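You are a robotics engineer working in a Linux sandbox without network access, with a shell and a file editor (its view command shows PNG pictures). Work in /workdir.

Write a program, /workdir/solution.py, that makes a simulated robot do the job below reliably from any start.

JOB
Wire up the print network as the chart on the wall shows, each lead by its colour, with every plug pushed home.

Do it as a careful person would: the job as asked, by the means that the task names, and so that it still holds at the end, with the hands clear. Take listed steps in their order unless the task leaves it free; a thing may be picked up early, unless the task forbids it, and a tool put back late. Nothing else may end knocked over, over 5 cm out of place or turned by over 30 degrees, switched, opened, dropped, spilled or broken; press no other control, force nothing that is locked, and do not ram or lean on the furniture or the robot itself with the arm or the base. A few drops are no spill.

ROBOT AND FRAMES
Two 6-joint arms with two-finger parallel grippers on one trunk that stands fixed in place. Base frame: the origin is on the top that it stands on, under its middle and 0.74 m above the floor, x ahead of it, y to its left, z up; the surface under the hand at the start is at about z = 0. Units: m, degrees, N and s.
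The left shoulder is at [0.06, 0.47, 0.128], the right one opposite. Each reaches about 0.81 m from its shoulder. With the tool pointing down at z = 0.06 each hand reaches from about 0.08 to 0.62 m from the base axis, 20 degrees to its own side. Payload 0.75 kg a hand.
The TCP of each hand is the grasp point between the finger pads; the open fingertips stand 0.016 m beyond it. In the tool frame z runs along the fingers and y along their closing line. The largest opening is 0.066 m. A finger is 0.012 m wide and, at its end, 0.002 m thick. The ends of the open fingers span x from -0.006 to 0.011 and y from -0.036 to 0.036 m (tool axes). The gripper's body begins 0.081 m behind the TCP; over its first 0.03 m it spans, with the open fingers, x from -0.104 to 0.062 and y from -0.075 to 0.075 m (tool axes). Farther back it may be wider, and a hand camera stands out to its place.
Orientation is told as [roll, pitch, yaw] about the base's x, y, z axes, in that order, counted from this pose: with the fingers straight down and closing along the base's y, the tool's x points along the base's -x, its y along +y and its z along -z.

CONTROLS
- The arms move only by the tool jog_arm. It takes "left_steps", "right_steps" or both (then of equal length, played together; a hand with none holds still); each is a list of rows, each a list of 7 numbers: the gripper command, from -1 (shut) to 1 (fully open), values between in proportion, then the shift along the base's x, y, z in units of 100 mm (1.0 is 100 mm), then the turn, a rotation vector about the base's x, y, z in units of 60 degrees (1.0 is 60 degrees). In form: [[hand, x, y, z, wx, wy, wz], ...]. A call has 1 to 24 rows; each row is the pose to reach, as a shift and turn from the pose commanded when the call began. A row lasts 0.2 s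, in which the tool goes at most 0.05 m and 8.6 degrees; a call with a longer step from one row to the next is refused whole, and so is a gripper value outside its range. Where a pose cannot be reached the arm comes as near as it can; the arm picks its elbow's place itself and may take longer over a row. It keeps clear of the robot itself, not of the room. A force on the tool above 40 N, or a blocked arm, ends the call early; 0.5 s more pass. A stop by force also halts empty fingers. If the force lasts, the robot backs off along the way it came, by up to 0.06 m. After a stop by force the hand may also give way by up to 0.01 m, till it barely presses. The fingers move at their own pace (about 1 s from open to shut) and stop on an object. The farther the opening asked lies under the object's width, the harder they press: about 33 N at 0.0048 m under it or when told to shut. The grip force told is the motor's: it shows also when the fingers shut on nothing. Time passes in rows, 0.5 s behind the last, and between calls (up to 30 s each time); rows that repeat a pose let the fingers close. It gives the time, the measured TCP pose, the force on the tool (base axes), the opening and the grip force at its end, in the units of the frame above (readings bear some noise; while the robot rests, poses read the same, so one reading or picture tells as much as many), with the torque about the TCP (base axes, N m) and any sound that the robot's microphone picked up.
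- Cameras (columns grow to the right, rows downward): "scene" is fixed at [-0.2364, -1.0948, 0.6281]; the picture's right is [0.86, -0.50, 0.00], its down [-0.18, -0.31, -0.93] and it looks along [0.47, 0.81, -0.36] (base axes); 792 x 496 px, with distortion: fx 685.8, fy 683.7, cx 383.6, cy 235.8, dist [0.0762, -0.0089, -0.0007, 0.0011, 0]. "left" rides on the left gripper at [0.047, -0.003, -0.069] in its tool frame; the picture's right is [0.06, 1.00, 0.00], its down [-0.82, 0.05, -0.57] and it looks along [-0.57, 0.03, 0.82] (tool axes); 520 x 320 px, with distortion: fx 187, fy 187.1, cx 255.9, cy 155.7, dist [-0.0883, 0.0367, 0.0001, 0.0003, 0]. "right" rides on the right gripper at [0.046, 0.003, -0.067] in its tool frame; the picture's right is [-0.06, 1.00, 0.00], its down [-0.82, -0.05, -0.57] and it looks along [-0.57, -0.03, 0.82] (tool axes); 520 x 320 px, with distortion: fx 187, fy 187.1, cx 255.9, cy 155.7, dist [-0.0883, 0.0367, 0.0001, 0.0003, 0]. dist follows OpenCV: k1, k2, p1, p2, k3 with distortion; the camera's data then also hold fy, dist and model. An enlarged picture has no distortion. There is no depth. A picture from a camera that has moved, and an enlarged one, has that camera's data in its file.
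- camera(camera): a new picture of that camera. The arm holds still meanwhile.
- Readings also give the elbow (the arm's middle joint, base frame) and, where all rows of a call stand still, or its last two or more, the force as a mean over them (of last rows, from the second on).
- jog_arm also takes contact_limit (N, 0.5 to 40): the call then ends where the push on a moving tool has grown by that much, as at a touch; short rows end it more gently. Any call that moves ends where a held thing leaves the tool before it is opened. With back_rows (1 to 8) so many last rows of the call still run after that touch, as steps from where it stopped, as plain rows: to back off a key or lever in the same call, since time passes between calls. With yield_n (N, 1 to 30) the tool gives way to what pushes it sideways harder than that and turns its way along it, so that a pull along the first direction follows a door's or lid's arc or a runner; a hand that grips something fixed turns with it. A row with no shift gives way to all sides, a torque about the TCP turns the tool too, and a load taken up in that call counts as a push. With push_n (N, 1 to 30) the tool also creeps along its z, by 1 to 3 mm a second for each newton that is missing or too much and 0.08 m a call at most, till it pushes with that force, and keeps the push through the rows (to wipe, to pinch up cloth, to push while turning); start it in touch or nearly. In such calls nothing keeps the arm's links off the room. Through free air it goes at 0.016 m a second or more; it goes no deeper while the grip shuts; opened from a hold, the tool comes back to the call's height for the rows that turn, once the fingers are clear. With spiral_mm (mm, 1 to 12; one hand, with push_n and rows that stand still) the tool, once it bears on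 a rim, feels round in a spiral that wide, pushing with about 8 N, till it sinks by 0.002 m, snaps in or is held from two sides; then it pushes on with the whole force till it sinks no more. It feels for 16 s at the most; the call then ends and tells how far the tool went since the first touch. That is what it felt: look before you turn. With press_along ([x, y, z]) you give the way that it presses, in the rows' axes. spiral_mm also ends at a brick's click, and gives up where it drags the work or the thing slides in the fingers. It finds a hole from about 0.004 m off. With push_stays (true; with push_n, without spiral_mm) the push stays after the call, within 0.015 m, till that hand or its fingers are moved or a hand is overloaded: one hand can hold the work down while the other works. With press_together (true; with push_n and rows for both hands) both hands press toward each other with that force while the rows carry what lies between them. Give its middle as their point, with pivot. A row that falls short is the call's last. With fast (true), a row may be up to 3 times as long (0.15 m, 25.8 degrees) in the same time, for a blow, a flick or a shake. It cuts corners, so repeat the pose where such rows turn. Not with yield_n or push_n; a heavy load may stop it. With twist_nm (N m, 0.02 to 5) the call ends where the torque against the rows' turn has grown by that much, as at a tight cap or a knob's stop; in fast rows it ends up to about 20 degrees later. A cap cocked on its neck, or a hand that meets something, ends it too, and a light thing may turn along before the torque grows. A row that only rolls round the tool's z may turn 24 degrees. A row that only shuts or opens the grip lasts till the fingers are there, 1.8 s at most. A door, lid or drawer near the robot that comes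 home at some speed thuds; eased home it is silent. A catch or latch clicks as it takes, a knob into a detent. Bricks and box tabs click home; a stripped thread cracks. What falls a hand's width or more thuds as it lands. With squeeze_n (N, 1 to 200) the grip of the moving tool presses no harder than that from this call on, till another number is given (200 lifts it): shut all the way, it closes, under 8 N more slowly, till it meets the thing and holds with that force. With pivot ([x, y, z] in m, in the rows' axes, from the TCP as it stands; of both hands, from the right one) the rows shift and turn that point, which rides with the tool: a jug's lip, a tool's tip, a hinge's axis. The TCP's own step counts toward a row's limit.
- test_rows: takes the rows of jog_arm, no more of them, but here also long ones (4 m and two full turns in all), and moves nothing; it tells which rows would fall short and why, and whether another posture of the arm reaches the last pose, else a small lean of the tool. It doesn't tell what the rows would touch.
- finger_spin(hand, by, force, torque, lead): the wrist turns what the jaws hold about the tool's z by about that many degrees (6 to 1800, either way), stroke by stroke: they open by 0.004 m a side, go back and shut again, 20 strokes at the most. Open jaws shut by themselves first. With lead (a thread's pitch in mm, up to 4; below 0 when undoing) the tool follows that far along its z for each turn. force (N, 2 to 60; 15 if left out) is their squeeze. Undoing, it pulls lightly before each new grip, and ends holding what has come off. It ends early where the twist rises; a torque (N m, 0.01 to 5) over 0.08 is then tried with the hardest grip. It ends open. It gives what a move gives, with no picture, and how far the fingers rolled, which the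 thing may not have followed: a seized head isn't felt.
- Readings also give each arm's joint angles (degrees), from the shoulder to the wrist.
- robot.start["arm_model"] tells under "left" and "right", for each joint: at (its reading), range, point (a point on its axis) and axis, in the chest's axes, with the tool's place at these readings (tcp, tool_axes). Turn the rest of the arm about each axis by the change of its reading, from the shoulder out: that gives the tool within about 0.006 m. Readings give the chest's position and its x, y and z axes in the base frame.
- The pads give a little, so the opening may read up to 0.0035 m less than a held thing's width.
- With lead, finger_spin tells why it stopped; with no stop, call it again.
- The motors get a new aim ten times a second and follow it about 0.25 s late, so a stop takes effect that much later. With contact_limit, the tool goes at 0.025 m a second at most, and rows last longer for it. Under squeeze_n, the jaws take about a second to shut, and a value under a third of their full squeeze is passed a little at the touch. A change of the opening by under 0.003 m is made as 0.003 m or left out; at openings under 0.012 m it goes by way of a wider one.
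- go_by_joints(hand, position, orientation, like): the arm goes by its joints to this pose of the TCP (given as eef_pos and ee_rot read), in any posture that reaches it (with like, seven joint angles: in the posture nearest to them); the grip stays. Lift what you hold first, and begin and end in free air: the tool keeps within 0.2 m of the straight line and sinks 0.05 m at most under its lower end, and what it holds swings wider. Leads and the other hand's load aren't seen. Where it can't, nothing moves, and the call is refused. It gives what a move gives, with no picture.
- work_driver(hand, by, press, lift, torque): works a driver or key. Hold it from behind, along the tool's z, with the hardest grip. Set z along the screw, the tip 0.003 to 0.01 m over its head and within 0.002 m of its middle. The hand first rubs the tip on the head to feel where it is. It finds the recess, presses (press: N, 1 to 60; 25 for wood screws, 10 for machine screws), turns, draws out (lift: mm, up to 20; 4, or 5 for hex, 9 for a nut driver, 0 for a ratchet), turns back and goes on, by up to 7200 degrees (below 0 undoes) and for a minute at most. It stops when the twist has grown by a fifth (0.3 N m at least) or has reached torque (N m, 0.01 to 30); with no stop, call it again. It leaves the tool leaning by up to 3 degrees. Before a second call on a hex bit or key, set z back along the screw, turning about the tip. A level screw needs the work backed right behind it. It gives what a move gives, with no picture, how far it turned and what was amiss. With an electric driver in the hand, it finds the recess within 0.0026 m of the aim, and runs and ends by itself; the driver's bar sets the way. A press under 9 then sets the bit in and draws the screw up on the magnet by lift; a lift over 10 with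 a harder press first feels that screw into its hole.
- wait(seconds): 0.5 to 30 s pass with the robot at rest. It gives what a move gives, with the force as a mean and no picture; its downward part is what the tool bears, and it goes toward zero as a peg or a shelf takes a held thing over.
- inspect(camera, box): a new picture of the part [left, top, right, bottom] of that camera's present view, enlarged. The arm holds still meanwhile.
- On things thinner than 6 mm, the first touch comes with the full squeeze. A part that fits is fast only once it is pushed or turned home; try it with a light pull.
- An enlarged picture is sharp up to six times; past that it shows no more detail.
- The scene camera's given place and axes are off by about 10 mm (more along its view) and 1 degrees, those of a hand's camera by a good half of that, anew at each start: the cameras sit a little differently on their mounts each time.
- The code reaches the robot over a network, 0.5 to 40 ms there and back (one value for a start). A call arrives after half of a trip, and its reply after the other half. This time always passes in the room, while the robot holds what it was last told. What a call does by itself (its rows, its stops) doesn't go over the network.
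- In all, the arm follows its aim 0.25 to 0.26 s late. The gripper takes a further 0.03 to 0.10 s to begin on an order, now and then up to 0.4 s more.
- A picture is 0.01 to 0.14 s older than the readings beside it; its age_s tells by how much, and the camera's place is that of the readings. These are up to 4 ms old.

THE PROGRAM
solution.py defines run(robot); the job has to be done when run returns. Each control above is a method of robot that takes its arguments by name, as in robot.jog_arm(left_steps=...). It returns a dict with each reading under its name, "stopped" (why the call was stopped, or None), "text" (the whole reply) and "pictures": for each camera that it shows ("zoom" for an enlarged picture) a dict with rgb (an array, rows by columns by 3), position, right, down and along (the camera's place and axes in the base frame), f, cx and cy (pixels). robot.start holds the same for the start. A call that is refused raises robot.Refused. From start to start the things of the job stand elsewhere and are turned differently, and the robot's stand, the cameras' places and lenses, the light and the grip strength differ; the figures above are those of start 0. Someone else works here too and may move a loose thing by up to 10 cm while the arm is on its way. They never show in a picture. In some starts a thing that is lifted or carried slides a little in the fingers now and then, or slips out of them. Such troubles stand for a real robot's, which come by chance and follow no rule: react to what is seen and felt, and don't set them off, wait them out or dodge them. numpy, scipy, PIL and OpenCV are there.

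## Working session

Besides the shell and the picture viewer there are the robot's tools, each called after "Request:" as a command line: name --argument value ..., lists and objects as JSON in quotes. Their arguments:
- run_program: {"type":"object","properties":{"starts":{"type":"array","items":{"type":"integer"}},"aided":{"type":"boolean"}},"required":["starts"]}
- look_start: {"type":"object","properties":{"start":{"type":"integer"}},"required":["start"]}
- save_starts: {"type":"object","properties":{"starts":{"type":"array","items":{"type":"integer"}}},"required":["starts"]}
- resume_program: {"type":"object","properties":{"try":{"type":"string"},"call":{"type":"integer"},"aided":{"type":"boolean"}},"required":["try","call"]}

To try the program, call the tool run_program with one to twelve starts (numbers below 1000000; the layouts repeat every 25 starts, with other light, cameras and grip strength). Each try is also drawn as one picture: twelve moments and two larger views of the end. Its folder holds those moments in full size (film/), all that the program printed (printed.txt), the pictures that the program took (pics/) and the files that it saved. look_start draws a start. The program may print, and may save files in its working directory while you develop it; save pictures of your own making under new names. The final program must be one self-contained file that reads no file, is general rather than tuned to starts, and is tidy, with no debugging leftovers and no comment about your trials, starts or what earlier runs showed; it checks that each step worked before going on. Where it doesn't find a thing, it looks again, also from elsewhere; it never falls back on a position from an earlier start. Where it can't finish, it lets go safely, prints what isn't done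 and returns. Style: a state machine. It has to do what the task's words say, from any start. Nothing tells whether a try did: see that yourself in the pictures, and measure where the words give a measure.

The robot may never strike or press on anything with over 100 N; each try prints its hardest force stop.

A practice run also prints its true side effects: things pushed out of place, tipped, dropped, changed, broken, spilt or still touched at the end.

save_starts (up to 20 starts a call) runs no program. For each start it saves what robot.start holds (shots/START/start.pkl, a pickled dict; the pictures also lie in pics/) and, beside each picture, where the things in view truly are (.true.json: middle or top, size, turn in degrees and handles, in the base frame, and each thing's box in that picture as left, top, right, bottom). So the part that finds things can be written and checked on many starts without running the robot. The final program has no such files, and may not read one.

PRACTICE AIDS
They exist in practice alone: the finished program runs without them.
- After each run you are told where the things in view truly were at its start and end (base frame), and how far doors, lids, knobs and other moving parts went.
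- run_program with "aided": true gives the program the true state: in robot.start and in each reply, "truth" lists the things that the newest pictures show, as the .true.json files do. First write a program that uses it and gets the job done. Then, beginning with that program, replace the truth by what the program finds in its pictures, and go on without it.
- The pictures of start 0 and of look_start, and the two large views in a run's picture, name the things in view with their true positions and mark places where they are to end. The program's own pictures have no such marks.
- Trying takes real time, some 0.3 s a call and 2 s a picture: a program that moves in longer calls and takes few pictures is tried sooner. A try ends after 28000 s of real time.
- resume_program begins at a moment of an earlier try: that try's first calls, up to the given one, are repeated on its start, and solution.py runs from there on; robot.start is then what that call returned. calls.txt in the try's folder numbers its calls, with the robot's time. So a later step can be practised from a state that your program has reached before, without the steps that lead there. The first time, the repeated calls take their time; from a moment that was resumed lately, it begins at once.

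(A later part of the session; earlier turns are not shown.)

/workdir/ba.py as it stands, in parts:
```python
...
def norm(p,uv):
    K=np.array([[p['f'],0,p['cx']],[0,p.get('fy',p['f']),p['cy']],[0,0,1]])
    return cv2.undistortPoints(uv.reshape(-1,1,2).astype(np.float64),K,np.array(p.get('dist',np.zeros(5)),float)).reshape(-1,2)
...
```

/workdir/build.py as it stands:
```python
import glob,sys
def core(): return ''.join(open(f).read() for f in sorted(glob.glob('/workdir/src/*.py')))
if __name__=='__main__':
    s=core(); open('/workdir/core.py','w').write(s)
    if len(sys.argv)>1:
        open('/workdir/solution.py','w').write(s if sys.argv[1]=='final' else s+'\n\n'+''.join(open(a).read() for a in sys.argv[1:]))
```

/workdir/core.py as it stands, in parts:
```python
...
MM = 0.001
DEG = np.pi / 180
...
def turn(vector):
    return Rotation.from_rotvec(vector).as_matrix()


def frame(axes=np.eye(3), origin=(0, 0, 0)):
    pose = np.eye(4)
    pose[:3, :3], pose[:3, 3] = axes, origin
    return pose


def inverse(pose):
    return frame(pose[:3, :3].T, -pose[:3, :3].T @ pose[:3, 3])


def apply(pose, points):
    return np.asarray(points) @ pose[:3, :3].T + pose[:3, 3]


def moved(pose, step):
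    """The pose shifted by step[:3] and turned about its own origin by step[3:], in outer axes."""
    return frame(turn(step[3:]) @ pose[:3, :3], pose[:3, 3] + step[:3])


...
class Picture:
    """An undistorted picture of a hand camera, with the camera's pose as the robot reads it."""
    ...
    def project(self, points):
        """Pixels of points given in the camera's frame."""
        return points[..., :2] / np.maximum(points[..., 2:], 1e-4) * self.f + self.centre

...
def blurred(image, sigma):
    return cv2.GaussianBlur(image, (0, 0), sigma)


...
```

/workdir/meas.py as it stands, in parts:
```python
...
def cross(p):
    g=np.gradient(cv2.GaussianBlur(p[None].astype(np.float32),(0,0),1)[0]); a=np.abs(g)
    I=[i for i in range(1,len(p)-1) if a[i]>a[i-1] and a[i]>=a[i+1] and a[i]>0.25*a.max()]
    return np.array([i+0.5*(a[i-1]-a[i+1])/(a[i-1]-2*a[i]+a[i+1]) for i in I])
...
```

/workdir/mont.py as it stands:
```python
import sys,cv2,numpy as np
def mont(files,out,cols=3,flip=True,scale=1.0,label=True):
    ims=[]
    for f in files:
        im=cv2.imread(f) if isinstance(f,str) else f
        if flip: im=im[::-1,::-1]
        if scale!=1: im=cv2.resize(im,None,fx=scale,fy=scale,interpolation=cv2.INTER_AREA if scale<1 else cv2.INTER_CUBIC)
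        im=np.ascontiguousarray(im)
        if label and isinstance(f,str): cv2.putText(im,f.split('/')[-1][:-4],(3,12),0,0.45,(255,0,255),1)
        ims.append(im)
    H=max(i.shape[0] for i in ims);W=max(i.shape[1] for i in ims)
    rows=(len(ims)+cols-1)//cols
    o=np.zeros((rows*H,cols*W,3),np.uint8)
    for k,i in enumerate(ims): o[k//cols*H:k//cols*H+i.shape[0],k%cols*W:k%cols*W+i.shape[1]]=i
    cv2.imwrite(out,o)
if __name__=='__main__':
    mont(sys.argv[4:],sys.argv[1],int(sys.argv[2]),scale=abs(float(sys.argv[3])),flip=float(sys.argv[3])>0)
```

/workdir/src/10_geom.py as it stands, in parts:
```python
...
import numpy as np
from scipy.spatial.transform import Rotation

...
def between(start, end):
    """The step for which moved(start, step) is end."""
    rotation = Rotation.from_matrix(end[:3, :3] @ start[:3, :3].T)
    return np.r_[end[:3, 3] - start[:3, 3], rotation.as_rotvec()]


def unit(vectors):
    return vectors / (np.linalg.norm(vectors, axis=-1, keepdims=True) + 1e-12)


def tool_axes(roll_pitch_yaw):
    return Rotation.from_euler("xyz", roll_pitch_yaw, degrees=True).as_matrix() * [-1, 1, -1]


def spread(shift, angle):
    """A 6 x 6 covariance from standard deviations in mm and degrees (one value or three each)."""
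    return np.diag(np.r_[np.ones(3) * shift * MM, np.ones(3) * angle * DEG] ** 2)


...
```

View /workdir/v/a.png

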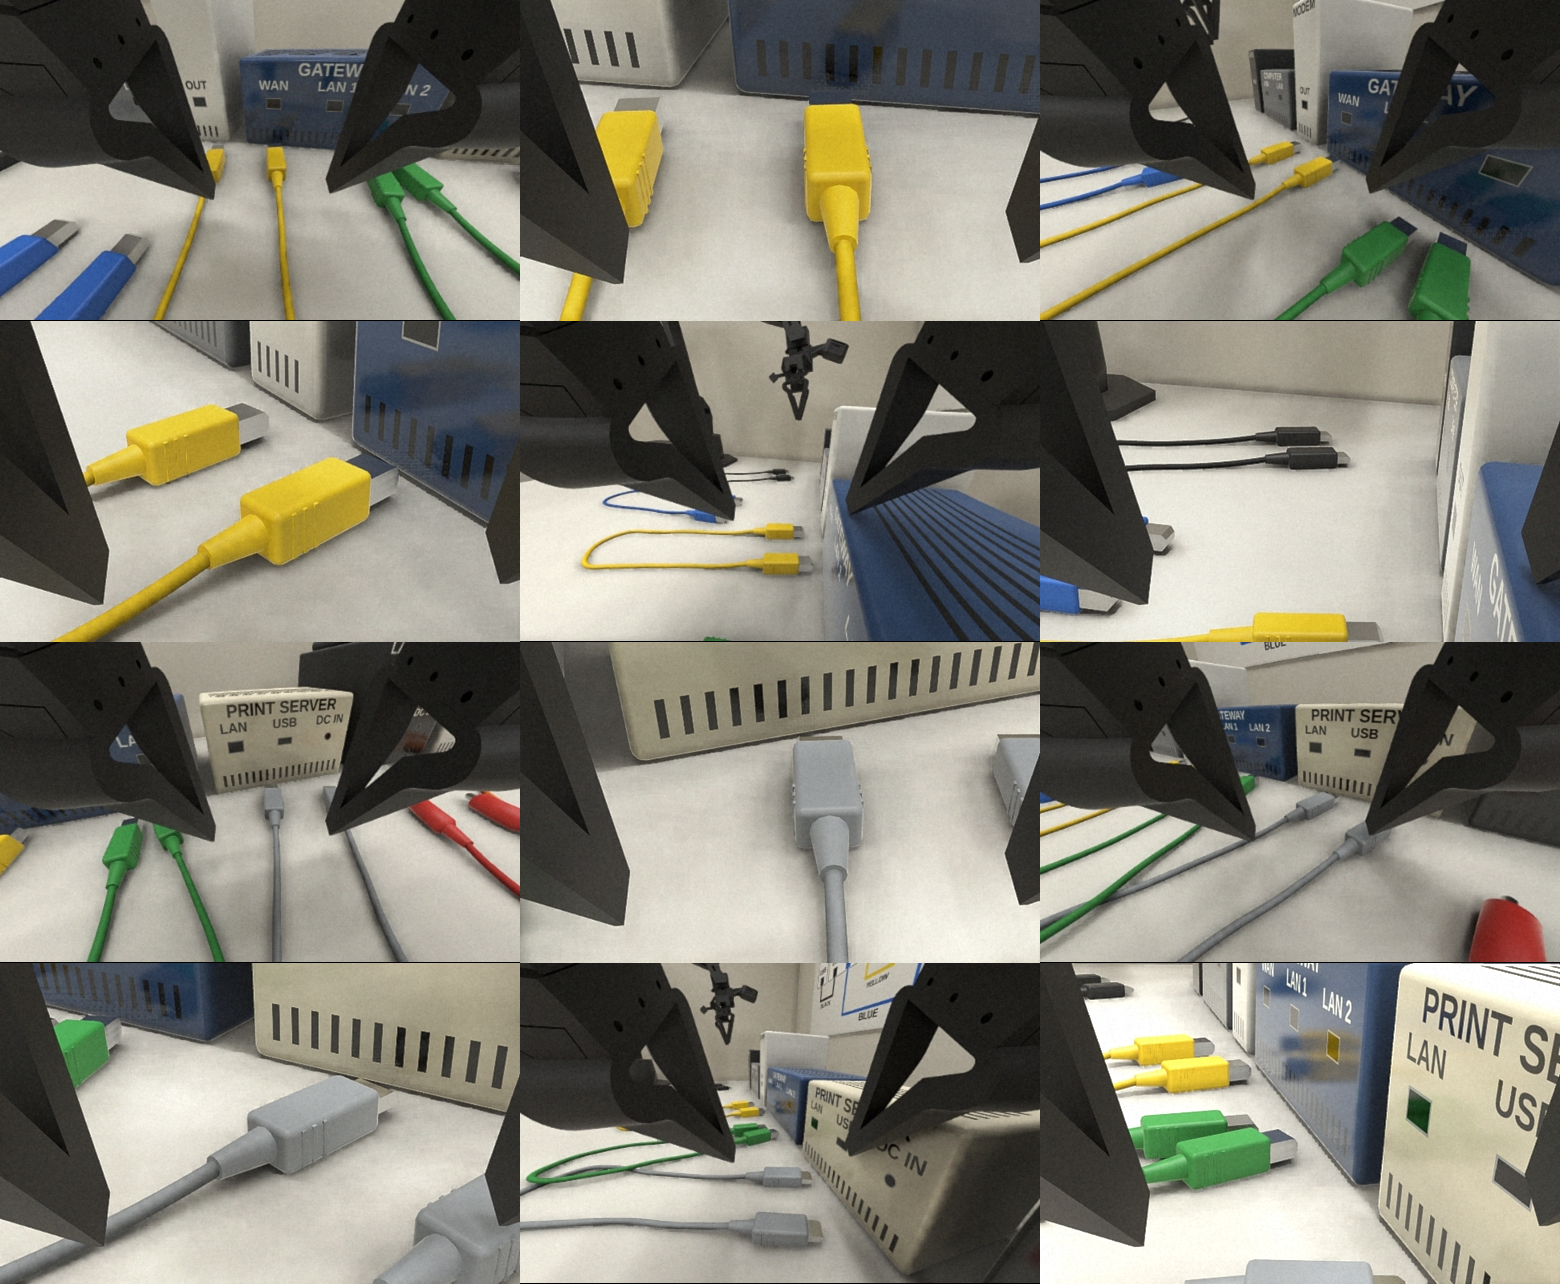

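```bash
cd /workdir && cat > t5.py <<'E'
import pickle,cv2,numpy as np
from mont import mont
pics,log=pickle.load(open('runs/006_start0/pics.pkl','rb'))
mont([pics[i]['rgb'][:,:,::-1] for i in (23,29,33,35,37,31)],'v/a.png',2,scale=1.5)
import json
for t in json.load(open('shots/0/pics/'+[f for f in __import__('os').listdir('shots/0/pics') if 'scene.true' in f][0]))[:20] if 0 else []: print(t)
E
python3 t5.py; ls shots/0 shots/0/pics; head -c 1500 shots/0/pics/*scene.true.json
```

```text
shots/0:
pics
start.pkl

shots/0/pics:
000_left.json
000_left.png
000_left.true.json
000_right.json
000_right.png
000_right.true.json
000_scene.json
000_scene.png
000_scene.true.json
{"time_s": 0.0, "things": [{"name": "black usb lead", "centre": [0.216, 0.343, 0.003], "corners": [[0.148, 0.337, 0.002], [0.161, 0.298, 0.002], [0.308, 0.351, 0.006], [0.289, 0.401, 0.006]], "top_z": 0.006, "box": [207, 248, 273, 276]}, {"name": "black usb plug", "centre": [0.313, 0.411, 0.006], "size": [0.016, 0.012, 0.057], "yaw": -69.0, "tilt": 90, "foot_top_z": [0.0, 0.012], "box": [256, 241, 275, 250]}, {"name": "black usb plug", "centre": [0.333, 0.36, 0.006], "size": [0.016, 0.012, 0.057], "yaw": -69.0, "tilt": 90, "foot_top_z": [0.0, 0.012], "box": [272, 246, 290, 256]}, {"name": "blue network lead", "centre": [0.147, 0.187, 0.003], "corners": [[0.082, 0.212, 0.002], [0.078, 0.165, 0.002], [0.235, 0.16, 0.007], [0.235, 0.214, 0.007]], "top_z": 0.007, "box": [192, 280, 273, 308]}, {"name": "blue network plug", "centre": [0.263, 0.214, 0.007], "size": [0.015, 0.014, 0.061], "yaw": -90.0, "tilt": 90, "foot_top_z": [0.0, 0.014], "box": [263, 272, 290, 283]}, {"name": "blue network plug", "centre": [0.263, 0.16, 0.007], "size": [0.015, 0.014, 0.061], "yaw": -90.0, "tilt": 90, "foot_top_z": [0.0, 0.014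], "box": [272, 281, 300, 292]}, {"name": "yellow network lead", "centre": [0.258, 0.095, 0.003], "corners": [[0.184, 0.098, 0.002], [0.196, 0.059, 0.002], [0.35, 0.087, 0.007], [0.339, 0.14, 0.007]], "top_z": 0.007, "box": [260, 287, 313, 316]}, {"name": "yellow network plug", "centre": [0.367, 0.146, 0.007], "size": [0.015, 0.014, 0.061], "yaw": -78.0, "tilt": 90, "foot_top
```

View /workdir/v/a.png

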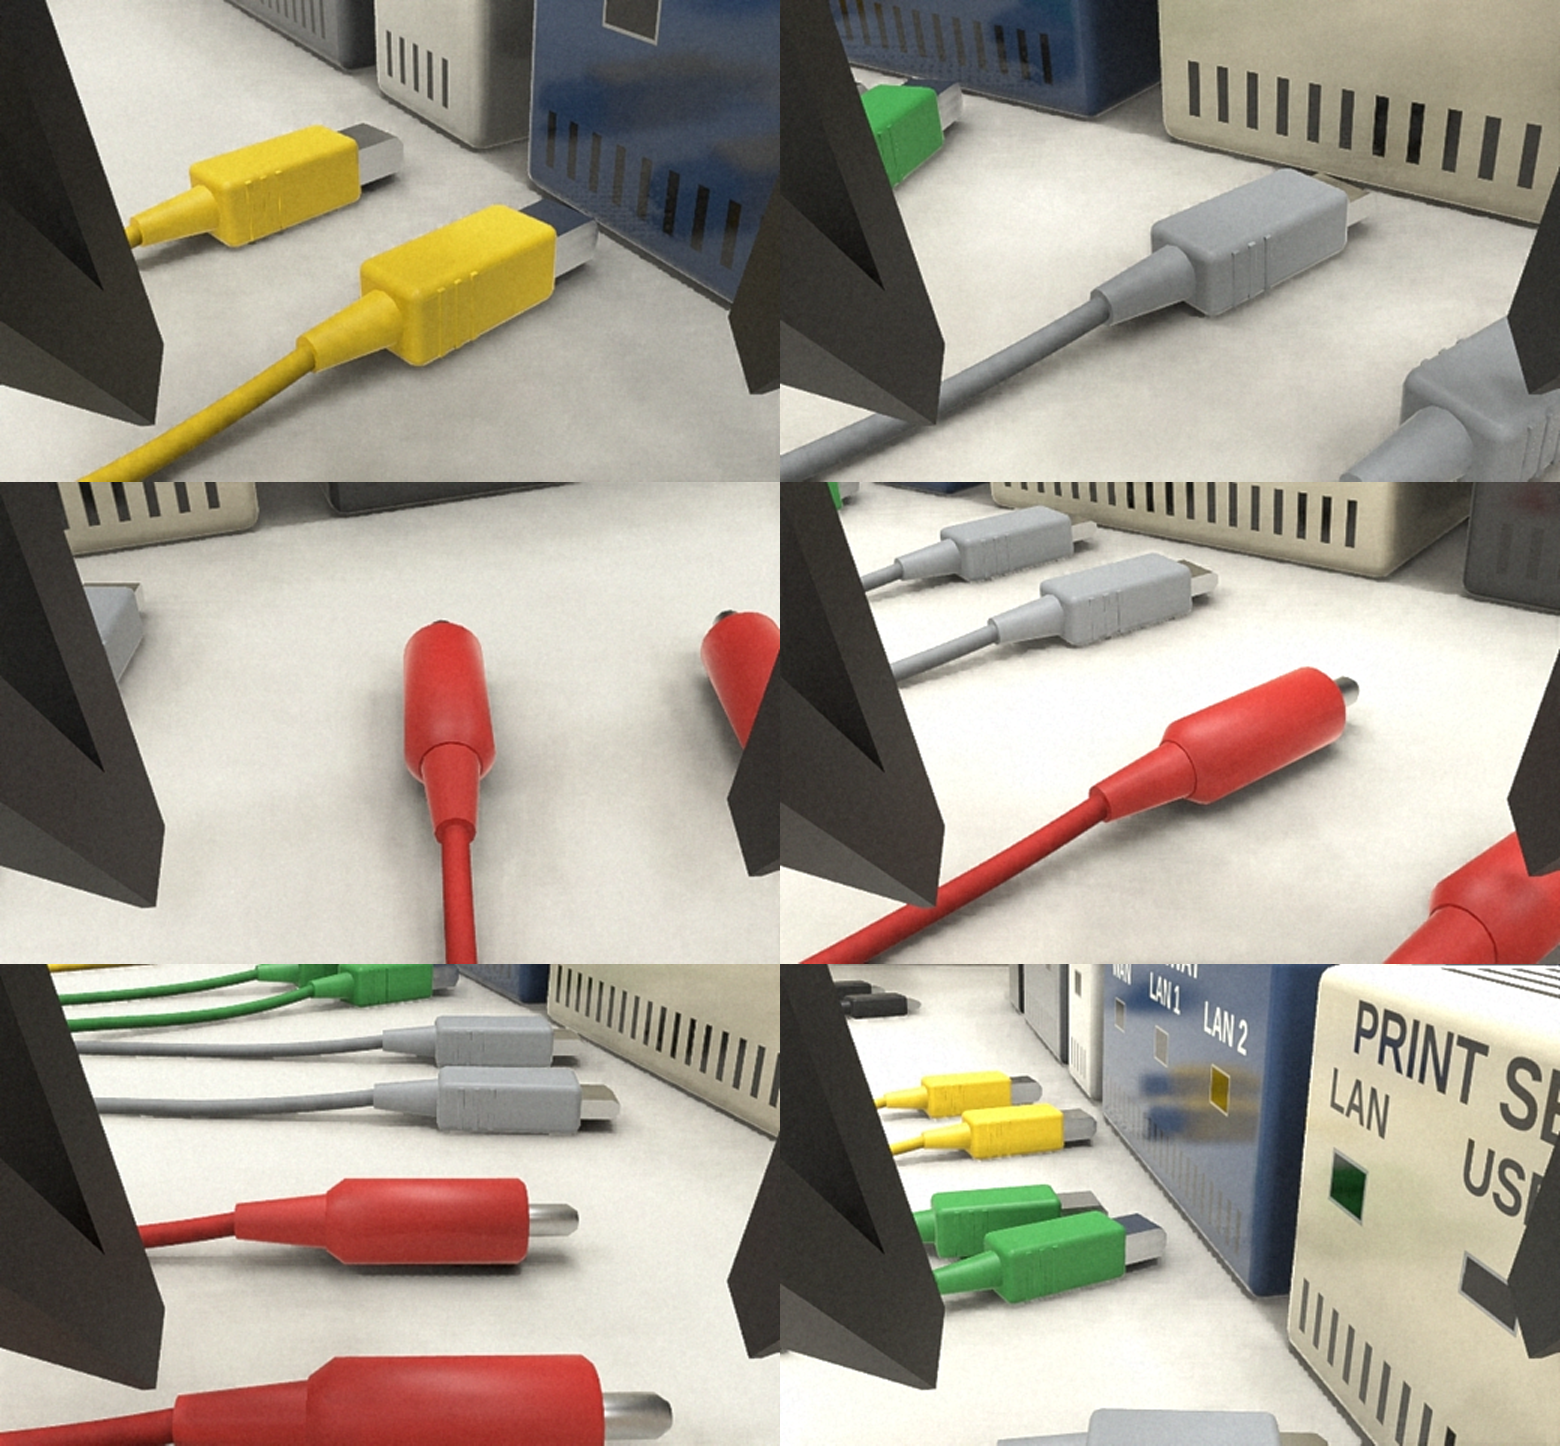

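```bash
cd /workdir && cat > dims.py <<'E'
import pickle,cv2,numpy as np
from core import *
from scipy.optimize import least_squares
from scipy.ndimage import distance_transform_edt as edt, map_coordinates
from mont import mont
pics,log=pickle.load(open('runs/006_start0/pics.pkl','rb'))
def rbox(size,r,c=(0,0,0)):
    a=np.linspace(0,np.pi/2,4); d=np.array([[np.cos(u)*np.cos(v),np.sin(u)*np.cos(v),np.sin(v)] for u in a for v in a[:-1]]+[[0,0,1]])
    s=np.stack(np.meshgrid(*[[-1,1]]*3),-1).reshape(-1,1,3)
    return (s*(np.array(size)/2-r+r*d)).reshape(-1,3)+c
def lathe(prof,n=32):
    a=np.arange(n)*2*np.pi/n
    return np.array([[x,r*np.cos(t),r*np.sin(t)] for x,r in prof for t in a])
def parts(kind,d):
    if kind=='dc':
        L,tl,r0,bl,r1,r2,fr=d; return [lathe([(L/2,7-fr),(L/2-fr*.3,7-fr*.3),(L/2-fr,7),(-L/2+tl,7),(-L/2,r0)]),lathe([(-L/2,r1),(-L/2-bl,r2)])]
    L,h,r,bl,r1,r2=d; w={'usb':16,'rj':15}[kind]
    return [rbox((L,w,h),r),lathe([(-L/2,r1),(-L/2-bl,r2)])]
def outline(P,pose,pp):
    H=[]
    for v in pp:
        px=P.project(apply(pose,v*MM)); H.append(px[cv2.convexHull(px.astype(np.float32),returnPoints=False)[:,0]])
    return H
def sd(h,pts):
    a=h;b=np.roll(h,-1,0);e=b-a;t=np.clip(np.einsum('pnk,nk->pn',pts[:,None]-a,e)/(np.sum(e*e,1)+1e-12),0,1)
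    d=np.linalg.norm(pts[:,None]-a-t[...,None]*e,axis=2).min(1)
    cr=e[:,0]*(pts[:,None,1]-a[:,1])-e[:,1]*(pts[:,None,0]-a[:,0])
    ins=(cr>=0).all(1)|(cr<=0).all(1); return np.where(ins,-d,d)
# index, kind, centre pixel (upright, 1.5x montage), yaw
def px(u,v): return np.array([519-u/1.5,320-v/1.5])
V={'rj':[(21,(317*1.5,160*1.5),12),(23,(460,285),12),(23,(275,185),12)],
   'usb':[(27,(308*1.5,150*1.5),-16),(29,(470,235),-16),(35,(350,118),-16),(37,(505,138),-16)],
   'dc':[(33,(450,220),-15),(35,(475,255),-15),(37,(430,258),-15)]}
D0={'rj':[32,14,1.5,15,4.5,3],'usb':[31,12,1.5,15,4.5,3],'dc':[32,3,5,15,4.5,3,1]}
ims=[]
for kind in V:
    data=[]
    for i,c,yaw in V[kind]:
        P=Picture(pics[i]); c=px(*c); cam=P.read_pose
        ray=cam[:3,:3]@np.r_[(c-P.centre)/P.f,1]; p=cam[:3,3]+ray*(0.007-cam[2,3])/ray[2]
        pose=inverse(cam)@frame(turn([0,0,yaw*DEG]),p)
        rgb=blurred(P.rgb,0.7); ch=rgb/(rgb.sum(2,keepdims=True)+20); col=ch[int(c[1]),int(c[0])]
        if kind=='usb':
            ch=blurred(ch,1.0); b=ch[...,2]-ch[...,0]; m=(b>(b[int(c[1])-3:int(c[1])+3,int(c[0])-3:int(c[0])+3].mean()-0.016))
        else:
            up=cv2.resize(P.rgb,None,fx=1,fy=1); s=up[...,0]-up[...,2] ; m=s>0.5*np.percentile(s[int(c[1])-15:int(c[1])+15,int(c[0])-15:int(c[0])+15],30)+3
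        n,lab=cv2.connectedComponents(cv2.morphologyEx(np.uint8(m),cv2.MORPH_OPEN,np.ones((3,3)))); m=lab==lab[int(c[1]),int(c[0])]
        cs=max(cv2.findContours(cv2.resize(blurred(np.float32(m),0.7),None,fx=4,fy=4,interpolation=cv2.INTER_CUBIC).__gt__(0.5).astype(np.uint8),cv2.RETR_EXTERNAL,cv2.CHAIN_APPROX_NONE)[0],key=len)[::6,0]/4-0.375
        data.append([P,pose,cs])
    def res(x,free=True):
        nd=len(D0[kind]); d=x[:nd] if free else D0[kind]; pp=parts(kind,d); R=[]
        for k,(P,pose,cs) in enumerate(data):
            s=x[nd+6*k:nd+6*k+6]; q=moved(pose,np.r_[s[:3]*MM,s[3:]*DEG])
            H=outline(P,q,pp+[lathe([(-20,2),(-70,2)],8)])
            r=np.min([sd(h,cs) for h in H],0); far=sd(H[2],cs)<np.minimum(sd(H[0],cs),sd(H[1],cs))-3
            R.append(r*keep[k]); R.append(s[3:]/3)
        R.append((x[:nd]-D0[kind])*0.1)
        return np.concatenate(R)
    x=np.r_[D0[kind],np.zeros(6*len(data))]; nd=len(D0[kind])
    for it,fs in enumerate((8,3,1,0.7)):
        keep=[]
        for k,(P,pose,cs) in enumerate(data):
            s=x[nd+6*k:nd+6*k+6]; q=moved(pose,np.r_[s[:3]*MM,s[3:]*DEG]); H=outline(P,q,parts(kind,x[:nd]))
            keep.append(np.minimum(sd(H[0],cs),sd(H[1],cs))<(25,10,5,4)[it])
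        x=least_squares(res,x,loss='cauchy',f_scale=fs,args=(it>1,),diff_step=None,x_scale=1,max_nfev=25).x
    print(kind,np.round(x[:nd],2))
    for k,(P,pose,cs) in enumerate(data):
        s=x[nd+6*k:nd+6*k+6]; q=moved(pose,np.r_[s[:3]*MM,s[3:]*DEG]); L=x[0]
        N={'rj':rbox((14,11.7,8),0.01,(L/2+7,0,0)),'usb':rbox((11,12,4.5),0.01,(L/2+5.5,0,0)),'dc':lathe([(L/2,2.75),(L/2+9.5,2.75)])}[kind]
        H=outline(P,q,parts(kind,x[:nd])+[N])
        im=cv2.resize(np.uint8(P.rgb[:,:,::-1]),None,fx=3,fy=3,interpolation=cv2.INTER_CUBIC)
        for h in H: cv2.polylines(im,[np.int32((h*3+1)*16)],True,(255,0,255),1,cv2.LINE_AA,4)
        c=np.int32(P.project(q[:3,3])*3); im=cv2.copyMakeBorder(im,300,300,300,300,0)[c[1]+80:c[1]+520,c[0]:c[0]+600]
        ims.append(im); print('  ',np.round(s,1))
mont(ims,'v/a.png',3)
E
python3 build.py; time python3 dims.py
```

```text
rj [33.4  14.68  2.02 15.35  4.69  2.94]
   [-1.   0.4 23.5  0.1 -2.1  2.1]
   [-1.6 -0.5 31.5  1.9 -0.8  1.4]
   [ 5.3  3.  40.6  2.2 -1.9  0.9]
usb [33.02 11.47  0.   17.97  4.71  2.94]
   [-0.9  1.3 30.4  0.7 -1.8  1.9]
   [-3.   0.3 44.2 -0.2 -4.   1. ]
   [ 5.2  5.  26.8  3.9  6.  -0.1]
   [-3.8  5.1 38.2  2.1 -3.   3.8]
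dc [32.4   2.86  5.1  14.99  4.51  2.88  0.92]
   [ 0.1 -0.  14.6 -1.6 -2.7  1. ]
   [-1.   0.3 22.9  6.  -1.9 -2.2]
   [ 0.4 -0.  20.3  2.4  1.1  2.8]
real	1m0.773s
user	1m15.316s
sys	0m0.151s
```

View /workdir/v/a.png

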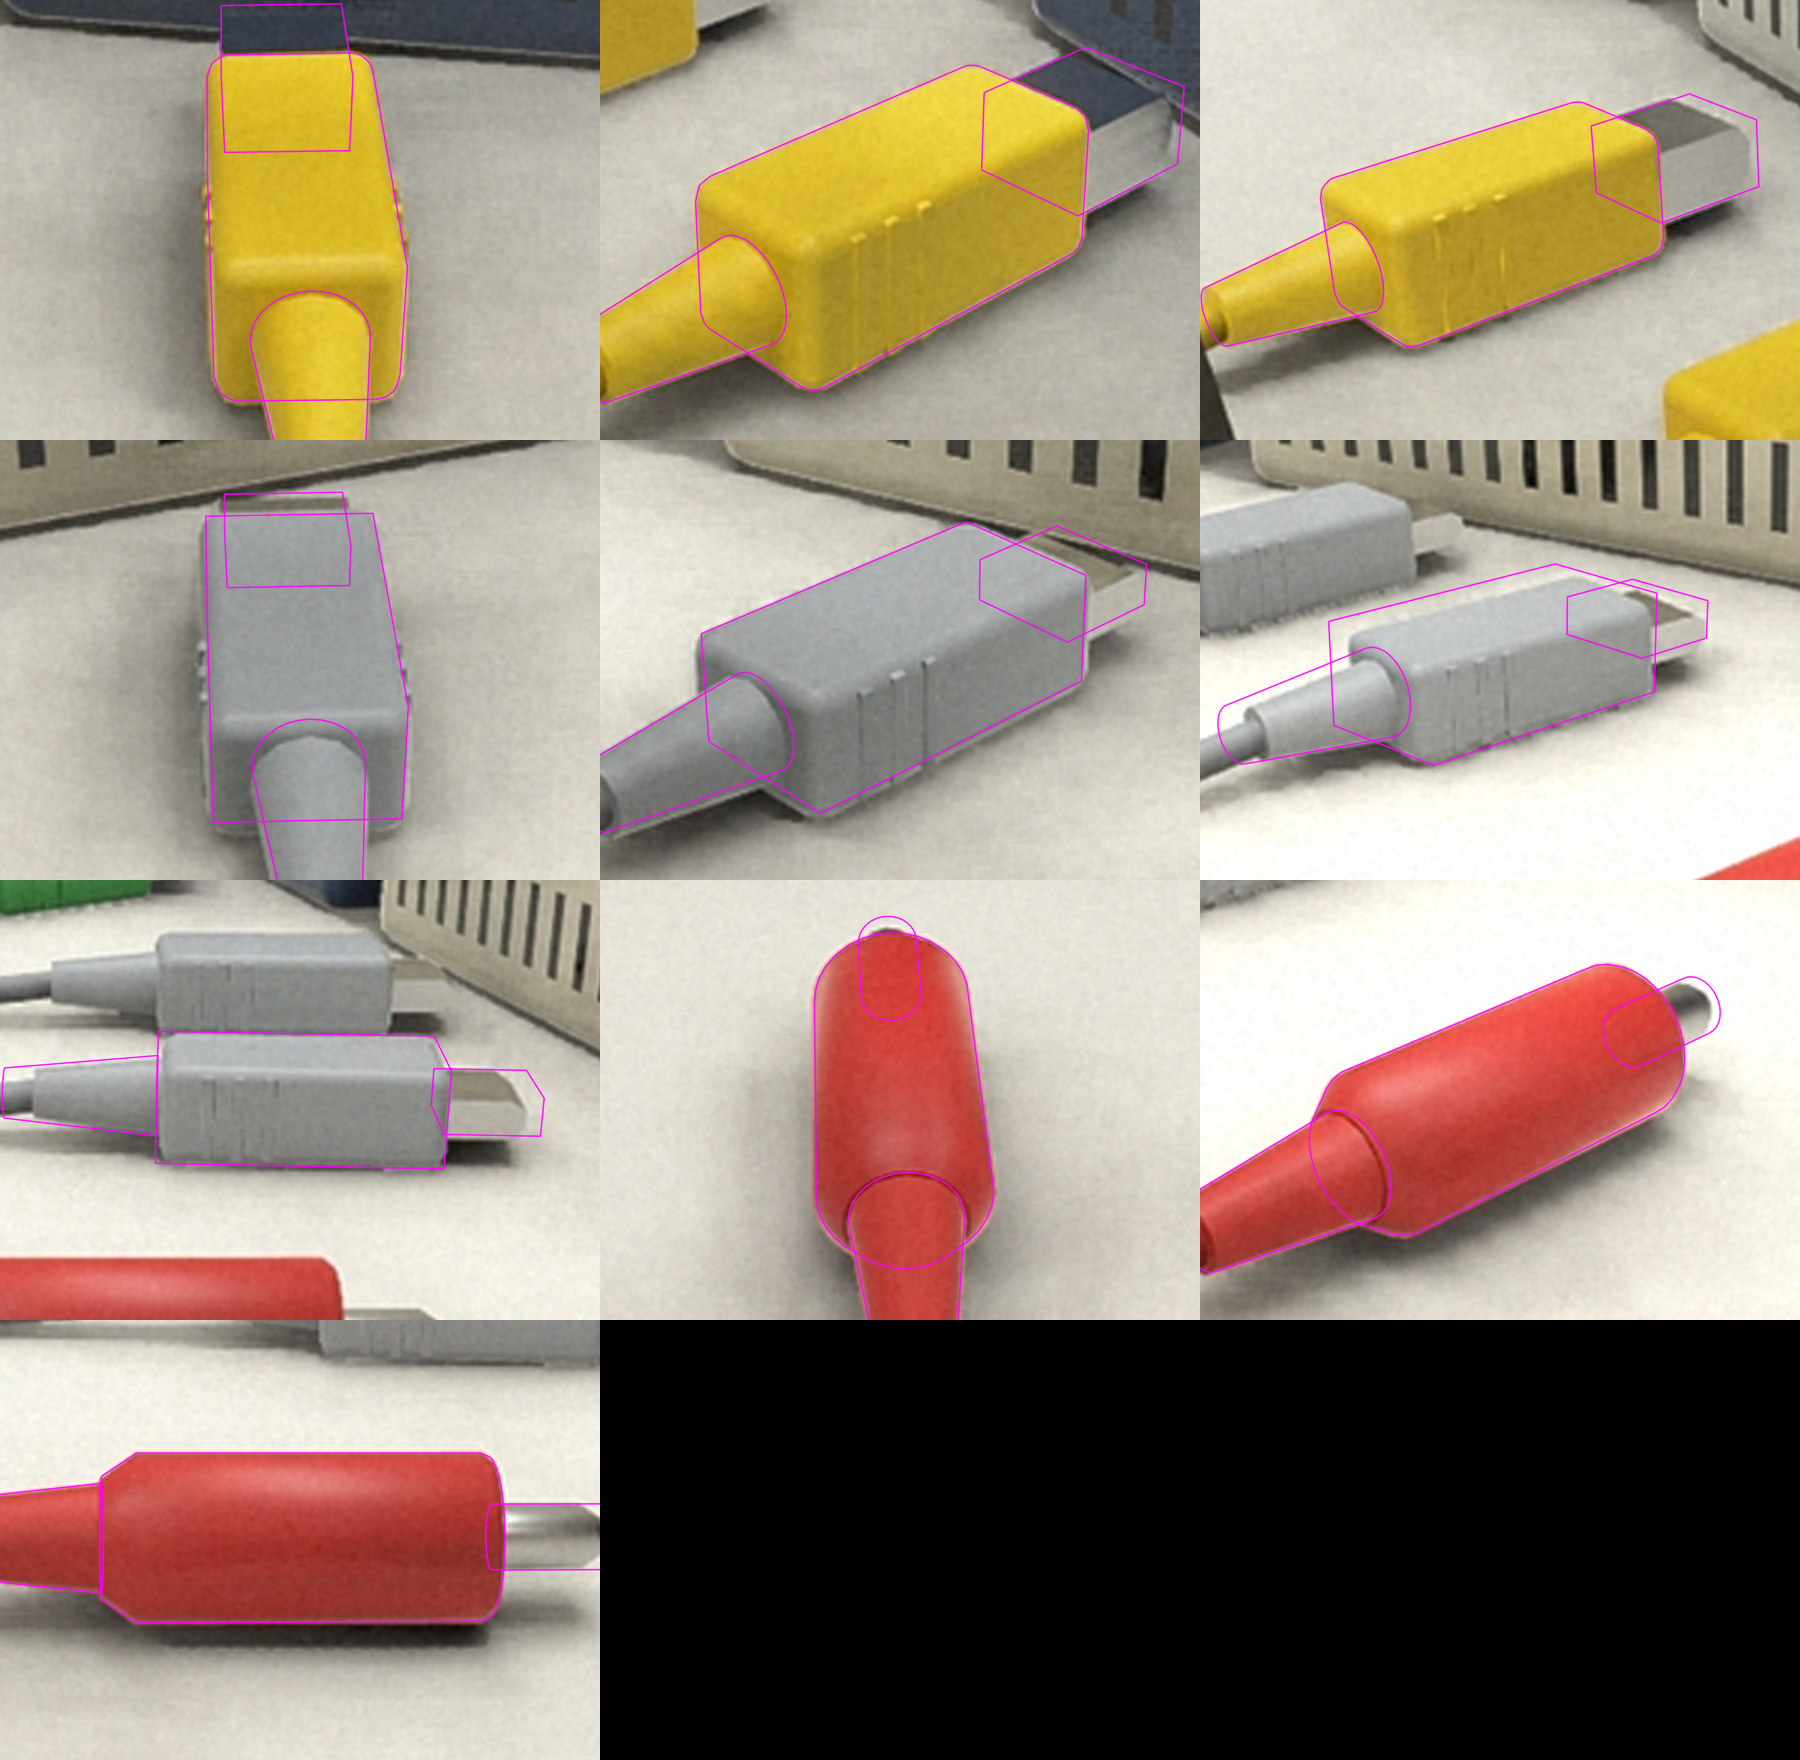

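```bash
cd /workdir && cat > src/50_arm.py <<'E'


# ---------------------------------------------------------------------------------------------
# The arms
# ---------------------------------------------------------------------------------------------

JOINTS = [0, 1, 3, 4, 5, 6]                                     # the reading at index 2 never moves
FRICTION = np.array([0.3, 0.8, 0.45, 0.25, 0.25, 0.25]) * DEG   # how far a joint trails its aim
FULL_GAP = 66 * MM


class Kinematics:
    def __init__(self, model, chest):
        self.zero = np.radians(model["at"])[JOINTS]
        self.limits = np.radians(model["range"])[JOINTS]
        self.points = np.array(model["point"])[JOINTS] + chest
        self.axes = unit(np.array(model["axis"], float)[JOINTS])
        self.cross = np.array([np.cross(np.eye(3), axis) for axis in self.axes])
        axes = Rotation.from_matrix(np.transpose(model["tool_axes"])).as_matrix()
        self.rest = frame(axes, np.add(model["tcp"], chest))

    def chain(self, joints):
        """The tool's pose, its Jacobian, and the places of the joints."""
        angles = (joints - self.zero)[:, None, None]
        turns = np.eye(3) + np.sin(angles) * self.cross + (1 - np.cos(angles)) * self.cross @ self.cross
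        pose, points, axes = np.eye(4), np.empty((6, 3)), np.empty((6, 3))
        for i, rotation in enumerate(turns):
            points[i], axes[i] = apply(pose, self.points[i]), pose[:3, :3] @ self.axes[i]
            pose = pose @ frame(rotation, self.points[i] - rotation @ self.points[i])
        pose = pose @ self.rest
        return pose, np.vstack([np.cross(axes, pose[:3, 3] - points).T, axes.T]), points

    def tool(self, joints):
        return self.chain(joints)[0]

    def solve(self, goal, joints):
        """The joints next to the given ones that bring the tool to the goal, or None."""
        for _ in range(40):
            pose, jacobian, _ = self.chain(joints)
            error = between(pose, goal)
            if np.abs(error).max() < 1e-6:
                return joints
            step = np.linalg.solve(jacobian.T @ jacobian + 1e-7 * np.eye(6), jacobian.T @ error)
            joints = joints + step * min(1, 0.3 / np.abs(step).max())
        return None


class Calibration:
    """A Kalman filter for where a hand truly is in the row's frame, given the motors' readings."""

    ROW, OFFSETS, BACKLASH, MOUNT, DRIFT = slice(0, 3), slice(3, 9), slice(9, 15), slice(15, 21), slice(21, 27)
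    DRIFT_SPREAD = spread(0.7, 0.2)

    def __init__(self, kinematics, camera_in_tool, tool_in_camera):
        self.kinematics = kinematics
        self.camera_in_tool, self.tool_in_camera = camera_in_tool, tool_in_camera
        self.state = np.zeros(27)
        self.state[self.ROW] = 0.48, 0.06, 0
        self.covariance = block_diag(
            np.diag([0.06, 0.06, 2 * DEG]) ** 2, np.diag(np.array([0.5, 1, 1, 2.5, 2.5, 2.5]) * DEG) ** 2,
            np.diag(np.array([0.1, 0.05, 0.05, 0.2, 0.1, 0.15]) * DEG) ** 2, spread(0.7, 0.3),
            self.DRIFT_SPREAD)

    def row(self, state=None):
        x, y, yaw = (self.state if state is None else state)[self.ROW]
        return frame(turn([0, 0, yaw]), [x, y, 0])

    def true_joints(self, joints, lean, state):
        return joints + state[self.OFFSETS] - state[self.BACKLASH] * lean

    def camera(self, joints, lean, state=None):
        state = self.state if state is None else state
        tool = inverse(self.row(state)) @ self.kinematics.tool(self.true_joints(joints, lean, state))
        return moved(tool @ moved(self.camera_in_tool, state[self.MOUNT]), state[self.DRIFT])

    def joints_for(self, tool, joints, lean):
        """The readings at which the tool truly has this pose, or None if it can't."""
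        state = self.state
        camera = moved(tool @ inverse(self.tool_in_camera), -state[self.DRIFT])
        goal = self.row() @ camera @ inverse(moved(self.camera_in_tool, state[self.MOUNT]))
        start = self.true_joints(joints, lean, state)
        solved = self.kinematics.solve(goal, start)
        return None if solved is None else joints + solved - start

    def travelled(self, distance):
        kept = np.exp(-distance / 0.15)
        self.state[self.DRIFT] *= kept
        self.covariance[self.DRIFT] *= kept
        self.covariance[:, self.DRIFT] *= kept
        self.covariance[self.DRIFT, self.DRIFT] += self.DRIFT_SPREAD * (1 - kept ** 2)

    def predict(self, joints, lean):
        """The camera's pose, its covariance, and its Jacobian with regard to the state."""
        camera = self.camera(joints, lean)
        jacobian = np.column_stack([between(camera, self.camera(joints, lean, self.state + nudge))
                                    for nudge in 1e-5 * np.eye(len(self.state))]) / 1e-5
        return camera, jacobian @ self.covariance @ jacobian.T, jacobian

    def correct(self, joints, lean, seen, information):
        """Takes in the camera's pose as fitted to a picture, with the prediction as its prior."""
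        information = np.linalg.solve(np.eye(6) + information @ spread(0.15, 0.08), information)
        for _ in range(3):
            camera, covariance, jacobian = self.predict(joints, lean)
            shared = self.covariance @ jacobian.T
            self.state += shared @ np.linalg.solve(covariance, between(camera, seen))
        self.covariance -= shared @ np.linalg.solve(np.eye(6) + information @ covariance, information) @ shared.T
        self.covariance = (self.covariance + self.covariance.T) / 2


class Unreachable(Exception):
    pass


class Arm:
    """Moves one hand to poses in the row's frame, making up for the friction in its joints."""

    def __init__(self, robot, hand):
        self.robot, self.hand = robot, hand
        self.side = 1 if hand == "left" else -1
        self.kinematics = Kinematics(robot.start["arm_model"][hand], robot.start["chest position"])
        self.take_in(robot.start)
        self.lean = np.zeros(6)     # for each joint: -1 to 1, the side on which friction holds it
        self.opening = FULL_GAP
        stated = inverse(self.read_pose) @ Picture(robot.start["pictures"][hand]).read_pose
        self.calibration = Calibration(self.kinematics, stated, inverse(stated))

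    def take_in(self, reply):
        self.reply = reply
        self.read_pose = frame(tool_axes(self.reading("ee_rot")), self.reading("eef_pos"))
        coarse = np.radians(self.reading("joint angles"))[JOINTS]
        fine = self.kinematics.solve(self.read_pose, coarse)
        self.joints = coarse if fine is None or np.abs(fine - coarse).max() > DEG else fine

    def reading(self, name):
        return np.array(self.reply[f"{self.hand}_{name}"])

    @property
    def gap(self):
        return float(self.reading("finger_gap"))

    @property
    def camera(self):
        return self.calibration.camera(self.joints, self.lean)

    @property
    def tool(self):
        return self.camera @ self.calibration.tool_in_camera

    def picture(self, box):
        reply = self.robot.inspect(camera=self.hand, box=[float(side) for side in box])
        return Picture(reply["pictures"]["zoom"])

    def plan(self, goals, stride=0.03):
        """Joints and leans, row by row, for straight moves through the goals."""
        pose, joints, lean, path = self.tool, self.joints, self.lean, []
        for goal in goals:
            step = between(pose, goal)
            count = int(max(np.linalg.norm(step[:3]) / stride, np.linalg.norm(step[3:]) / (5 * DEG))) + 1
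            for k in range(1, count + 1):
                ahead = self.calibration.joints_for(moved(pose, step * k / count), joints, lean)
                if ahead is None:
                    raise Unreachable
                moving = np.abs(ahead - joints) > 0.02 * DEG
                joints, lean = ahead, np.where(moving, np.sign(ahead - joints), lean)
                path.append((joints, lean))
            pose = goal
        return path

    def play(self, path, **options):
        """Runs up to 24 rows of a path. Returns why the robot stopped early, or None."""
        start, before = self.joints + self.lean * FRICTION, self.joints
        origin, read_before = self.kinematics.tool(start), self.read_pose
        rows = [[2 * self.opening / FULL_GAP - 1,
                 *between(origin, self.kinematics.tool(joints + lean * FRICTION))
                 / ([0.1] * 3 + [60 * DEG] * 3)] for joints, lean in path]
        self.take_in(self.robot.jog_arm(**{f"{self.hand}_steps": np.array(rows).tolist()}, **options))
        joints, lean = path[-1]
        if self.reply["stopped"]:
            self.lean = np.zeros(6)
        else:
            self.lean = np.clip(lean + (joints - self.joints) / FRICTION, -1, 1)
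        step = between(read_before, self.read_pose)
        self.calibration.travelled(np.linalg.norm(step[:3]) + 0.2 * np.linalg.norm(step[3:]) + MM)
        return self.reply["stopped"]

    def move(self, *goals, opening=None, stride=0.03, rest=0, **options):
        """Moves through the goals. Returns why the robot stopped early, or None."""
        if opening is not None:
            self.opening = opening
        path = self.plan(goals, stride) or [(self.joints, self.lean)]
        path += path[-1:] * rest
        for first in range(0, len(path), 24):
            if self.play(path[first:first + 24], **options):
                return self.reply["stopped"]
        return None
E
sed -i 's/^from scipy.spatial.transform import Rotation/from scipy.linalg import block_diag\nfrom scipy.spatial.transform import Rotation/' src/10_geom.py
python3 - <<'E'
import pickle
s=pickle.load(open('/workdir/shots/0/start.pkl','rb'))
print(s['arm_model']['left']); print(s.keys()); print({k:v for k,v in s['pictures']['left'].items() if k!='rgb'})
E
cat t4.py | head -40
```

```text
{'at': [52.99, 24.61, 0.0, 47.54, 0.01, 108.8, 52.61], 'range': [[-175.0, 175.0], [-104.0, 70.0], [0.0, 0.0], [2.0, 178.0], [-175.0, 175.0], [-105.0, 126.0], [-175.0, 175.0]], 'point': [[0.06, 0.47, -0.048], [0.06, 0.47, 0.0], [0.06, 0.47, 0.0], [0.1678, 0.327, 0.248], [0.2824, 0.175, 0.3093], [0.3397, 0.099, 0.34], [0.3386, 0.1004, 0.2353]], 'axis': [[0.0, 0.0, -1.0], [0.7986, 0.6019, 0.0], [0.0, 0.0, 0.0], [0.7986, 0.6019, 0.0], [-0.5729, 0.7601, -0.3067], [0.7986, 0.6019, -0.0002], [0.0101, -0.013, 0.9999]], 'slides': [False, False, False, False, False, False, False], 'tcp': [0.3377, 0.1016, 0.1403], 'tool_axes': [[-0.9999, 0.0059, 0.0094], [0.0061, 0.9999, 0.013], [-0.0093, 0.013, -0.9999]]}
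dict_keys(['stopped', 'text', 't', 'left_eef_pos', 'left_ee_rot', 'left_force', 'left_torque', 'left_finger_gap', 'left_grasp_force', 'left_joint angles', 'left_elbow', 'right_eef_pos', 'right_ee_rot', 'right_force', 'right_torque', 'right_finger_gap', 'right_grasp_force', 'right_joint angles', 'right_elbow', 'chest position', 'chest axes', 'pictures', 'arm_model'])
{'position': array([0.2924, 0.0974, 0.3366]), 'right': array([-0.055 ,  0.9984,  0.0139]), 'down': array([0.822 , 0.0374, 0.5683]), 'along': array([ 0.5668,  0.0426, -0.8227]), 'f': 187.0, 'cx': 255.9, 'cy': 155.7, 'fy': 187.1, 'dist': array([-0.0883,  0.0367,  0.0001,  0.0003,  0.    ]), 'model': 'radial', 'age_s': 0.034}
from core import *
import pickle,time,lib0,sys
from scipy.optimize import least_squares
np.set_printoptions(precision=2,suppress=True,linewidth=170)
ALL=pickle.load(open('t3.pkl','rb'))
def grav(K,q):
    A,J,P=K.fk(q); ax=J[3:].T; c=[((P[1]+P[2])/2,0.8,2),((P[2]+P[4])/2,0.75,3),(P[4]+0.45*(A[:3,3]-P[4]),0.9,5)]
    return np.array([sum(m*np.cross(p-P[i],[0,0,-9.81])@ax[i] for p,m,n in c if i<n) for i in range(6)])
for mode in ('offs','lash'):
  for s,(obs,mount,K) in ALL.items():
    G=[]
    for k,(h,q,*_) in enumerate(obs):
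        G.append(np.tanh((q-obs[k-1][1])/(1*DEG)))
    W=[np.linalg.cholesky(np.linalg.inv(np.linalg.inv(I+np.eye(6))*2+spread(0.4,0.15))).T for h,q,c,I,f in obs]; w=np.ones(len(obs))
    def res(x):
        row=frame(turn([0,0,x[2]]),[x[0],x[1],0]); out=[]
        for (h,q,c,I,f),g in zip(obs,G):
            e=x[3:21] if h=='left' else x[21:39]
            cam=K[h].fk(q+e[:6]+e[12:18]*g)[0]@moved(mount[h],e[6:12]); out.append(between(c,inverse(row)@cam))
        return np.array(out)
    sg=np.r_[[2*DEG]*6,[0.7*MM]*3,[0.4*DEG]*3,np.ones(6)*0.5*DEG*(1 if mode=='lash' else 1e-4)]
    f=lambda x:np.r_[np.concatenate([k*a@r for k,a,r in zip(w,W,res(x))]),x[3:]/np.r_[sg,sg]]
    x=np.r_[0.48,0.05,0,np.zeros(36)]
    for it in range(3):
        o=least_squares(f,x,x_scale=np.r_[.01,.01,.01,sg,sg],max_nfev=4); x=o.x; r=res(x); chi=np.array([np.mean((a@b)**2) for a,b in zip(W,r)]); w=1/np.sqrt(1+(chi/4)**2)
    print(mode,s,len(obs),'row',x[:2]*1e3,round(x[2]/DEG,2),'chi',np.median(chi).round(2),(chi>5).sum(),'mad',1.48*np.median(np.abs(r),0)*np.r_[[1e3]*3,[1/DEG]*3])
    for e in (x[3:21],x[21:39]): print('     ',e[:6]/DEG,e[6:9]*1e3,e[9:12]/DEG,e[12:18]/DEG if mode=='lash' else '')
    if s==6 and mode=='offs':
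        for (h,q,c,I,f),a,b in zip(obs,r,chi): print(h[0],c[:3,3].round(2),a*np.r_[[1e3]*3,[1/DEG]*3],b.round(1))
```

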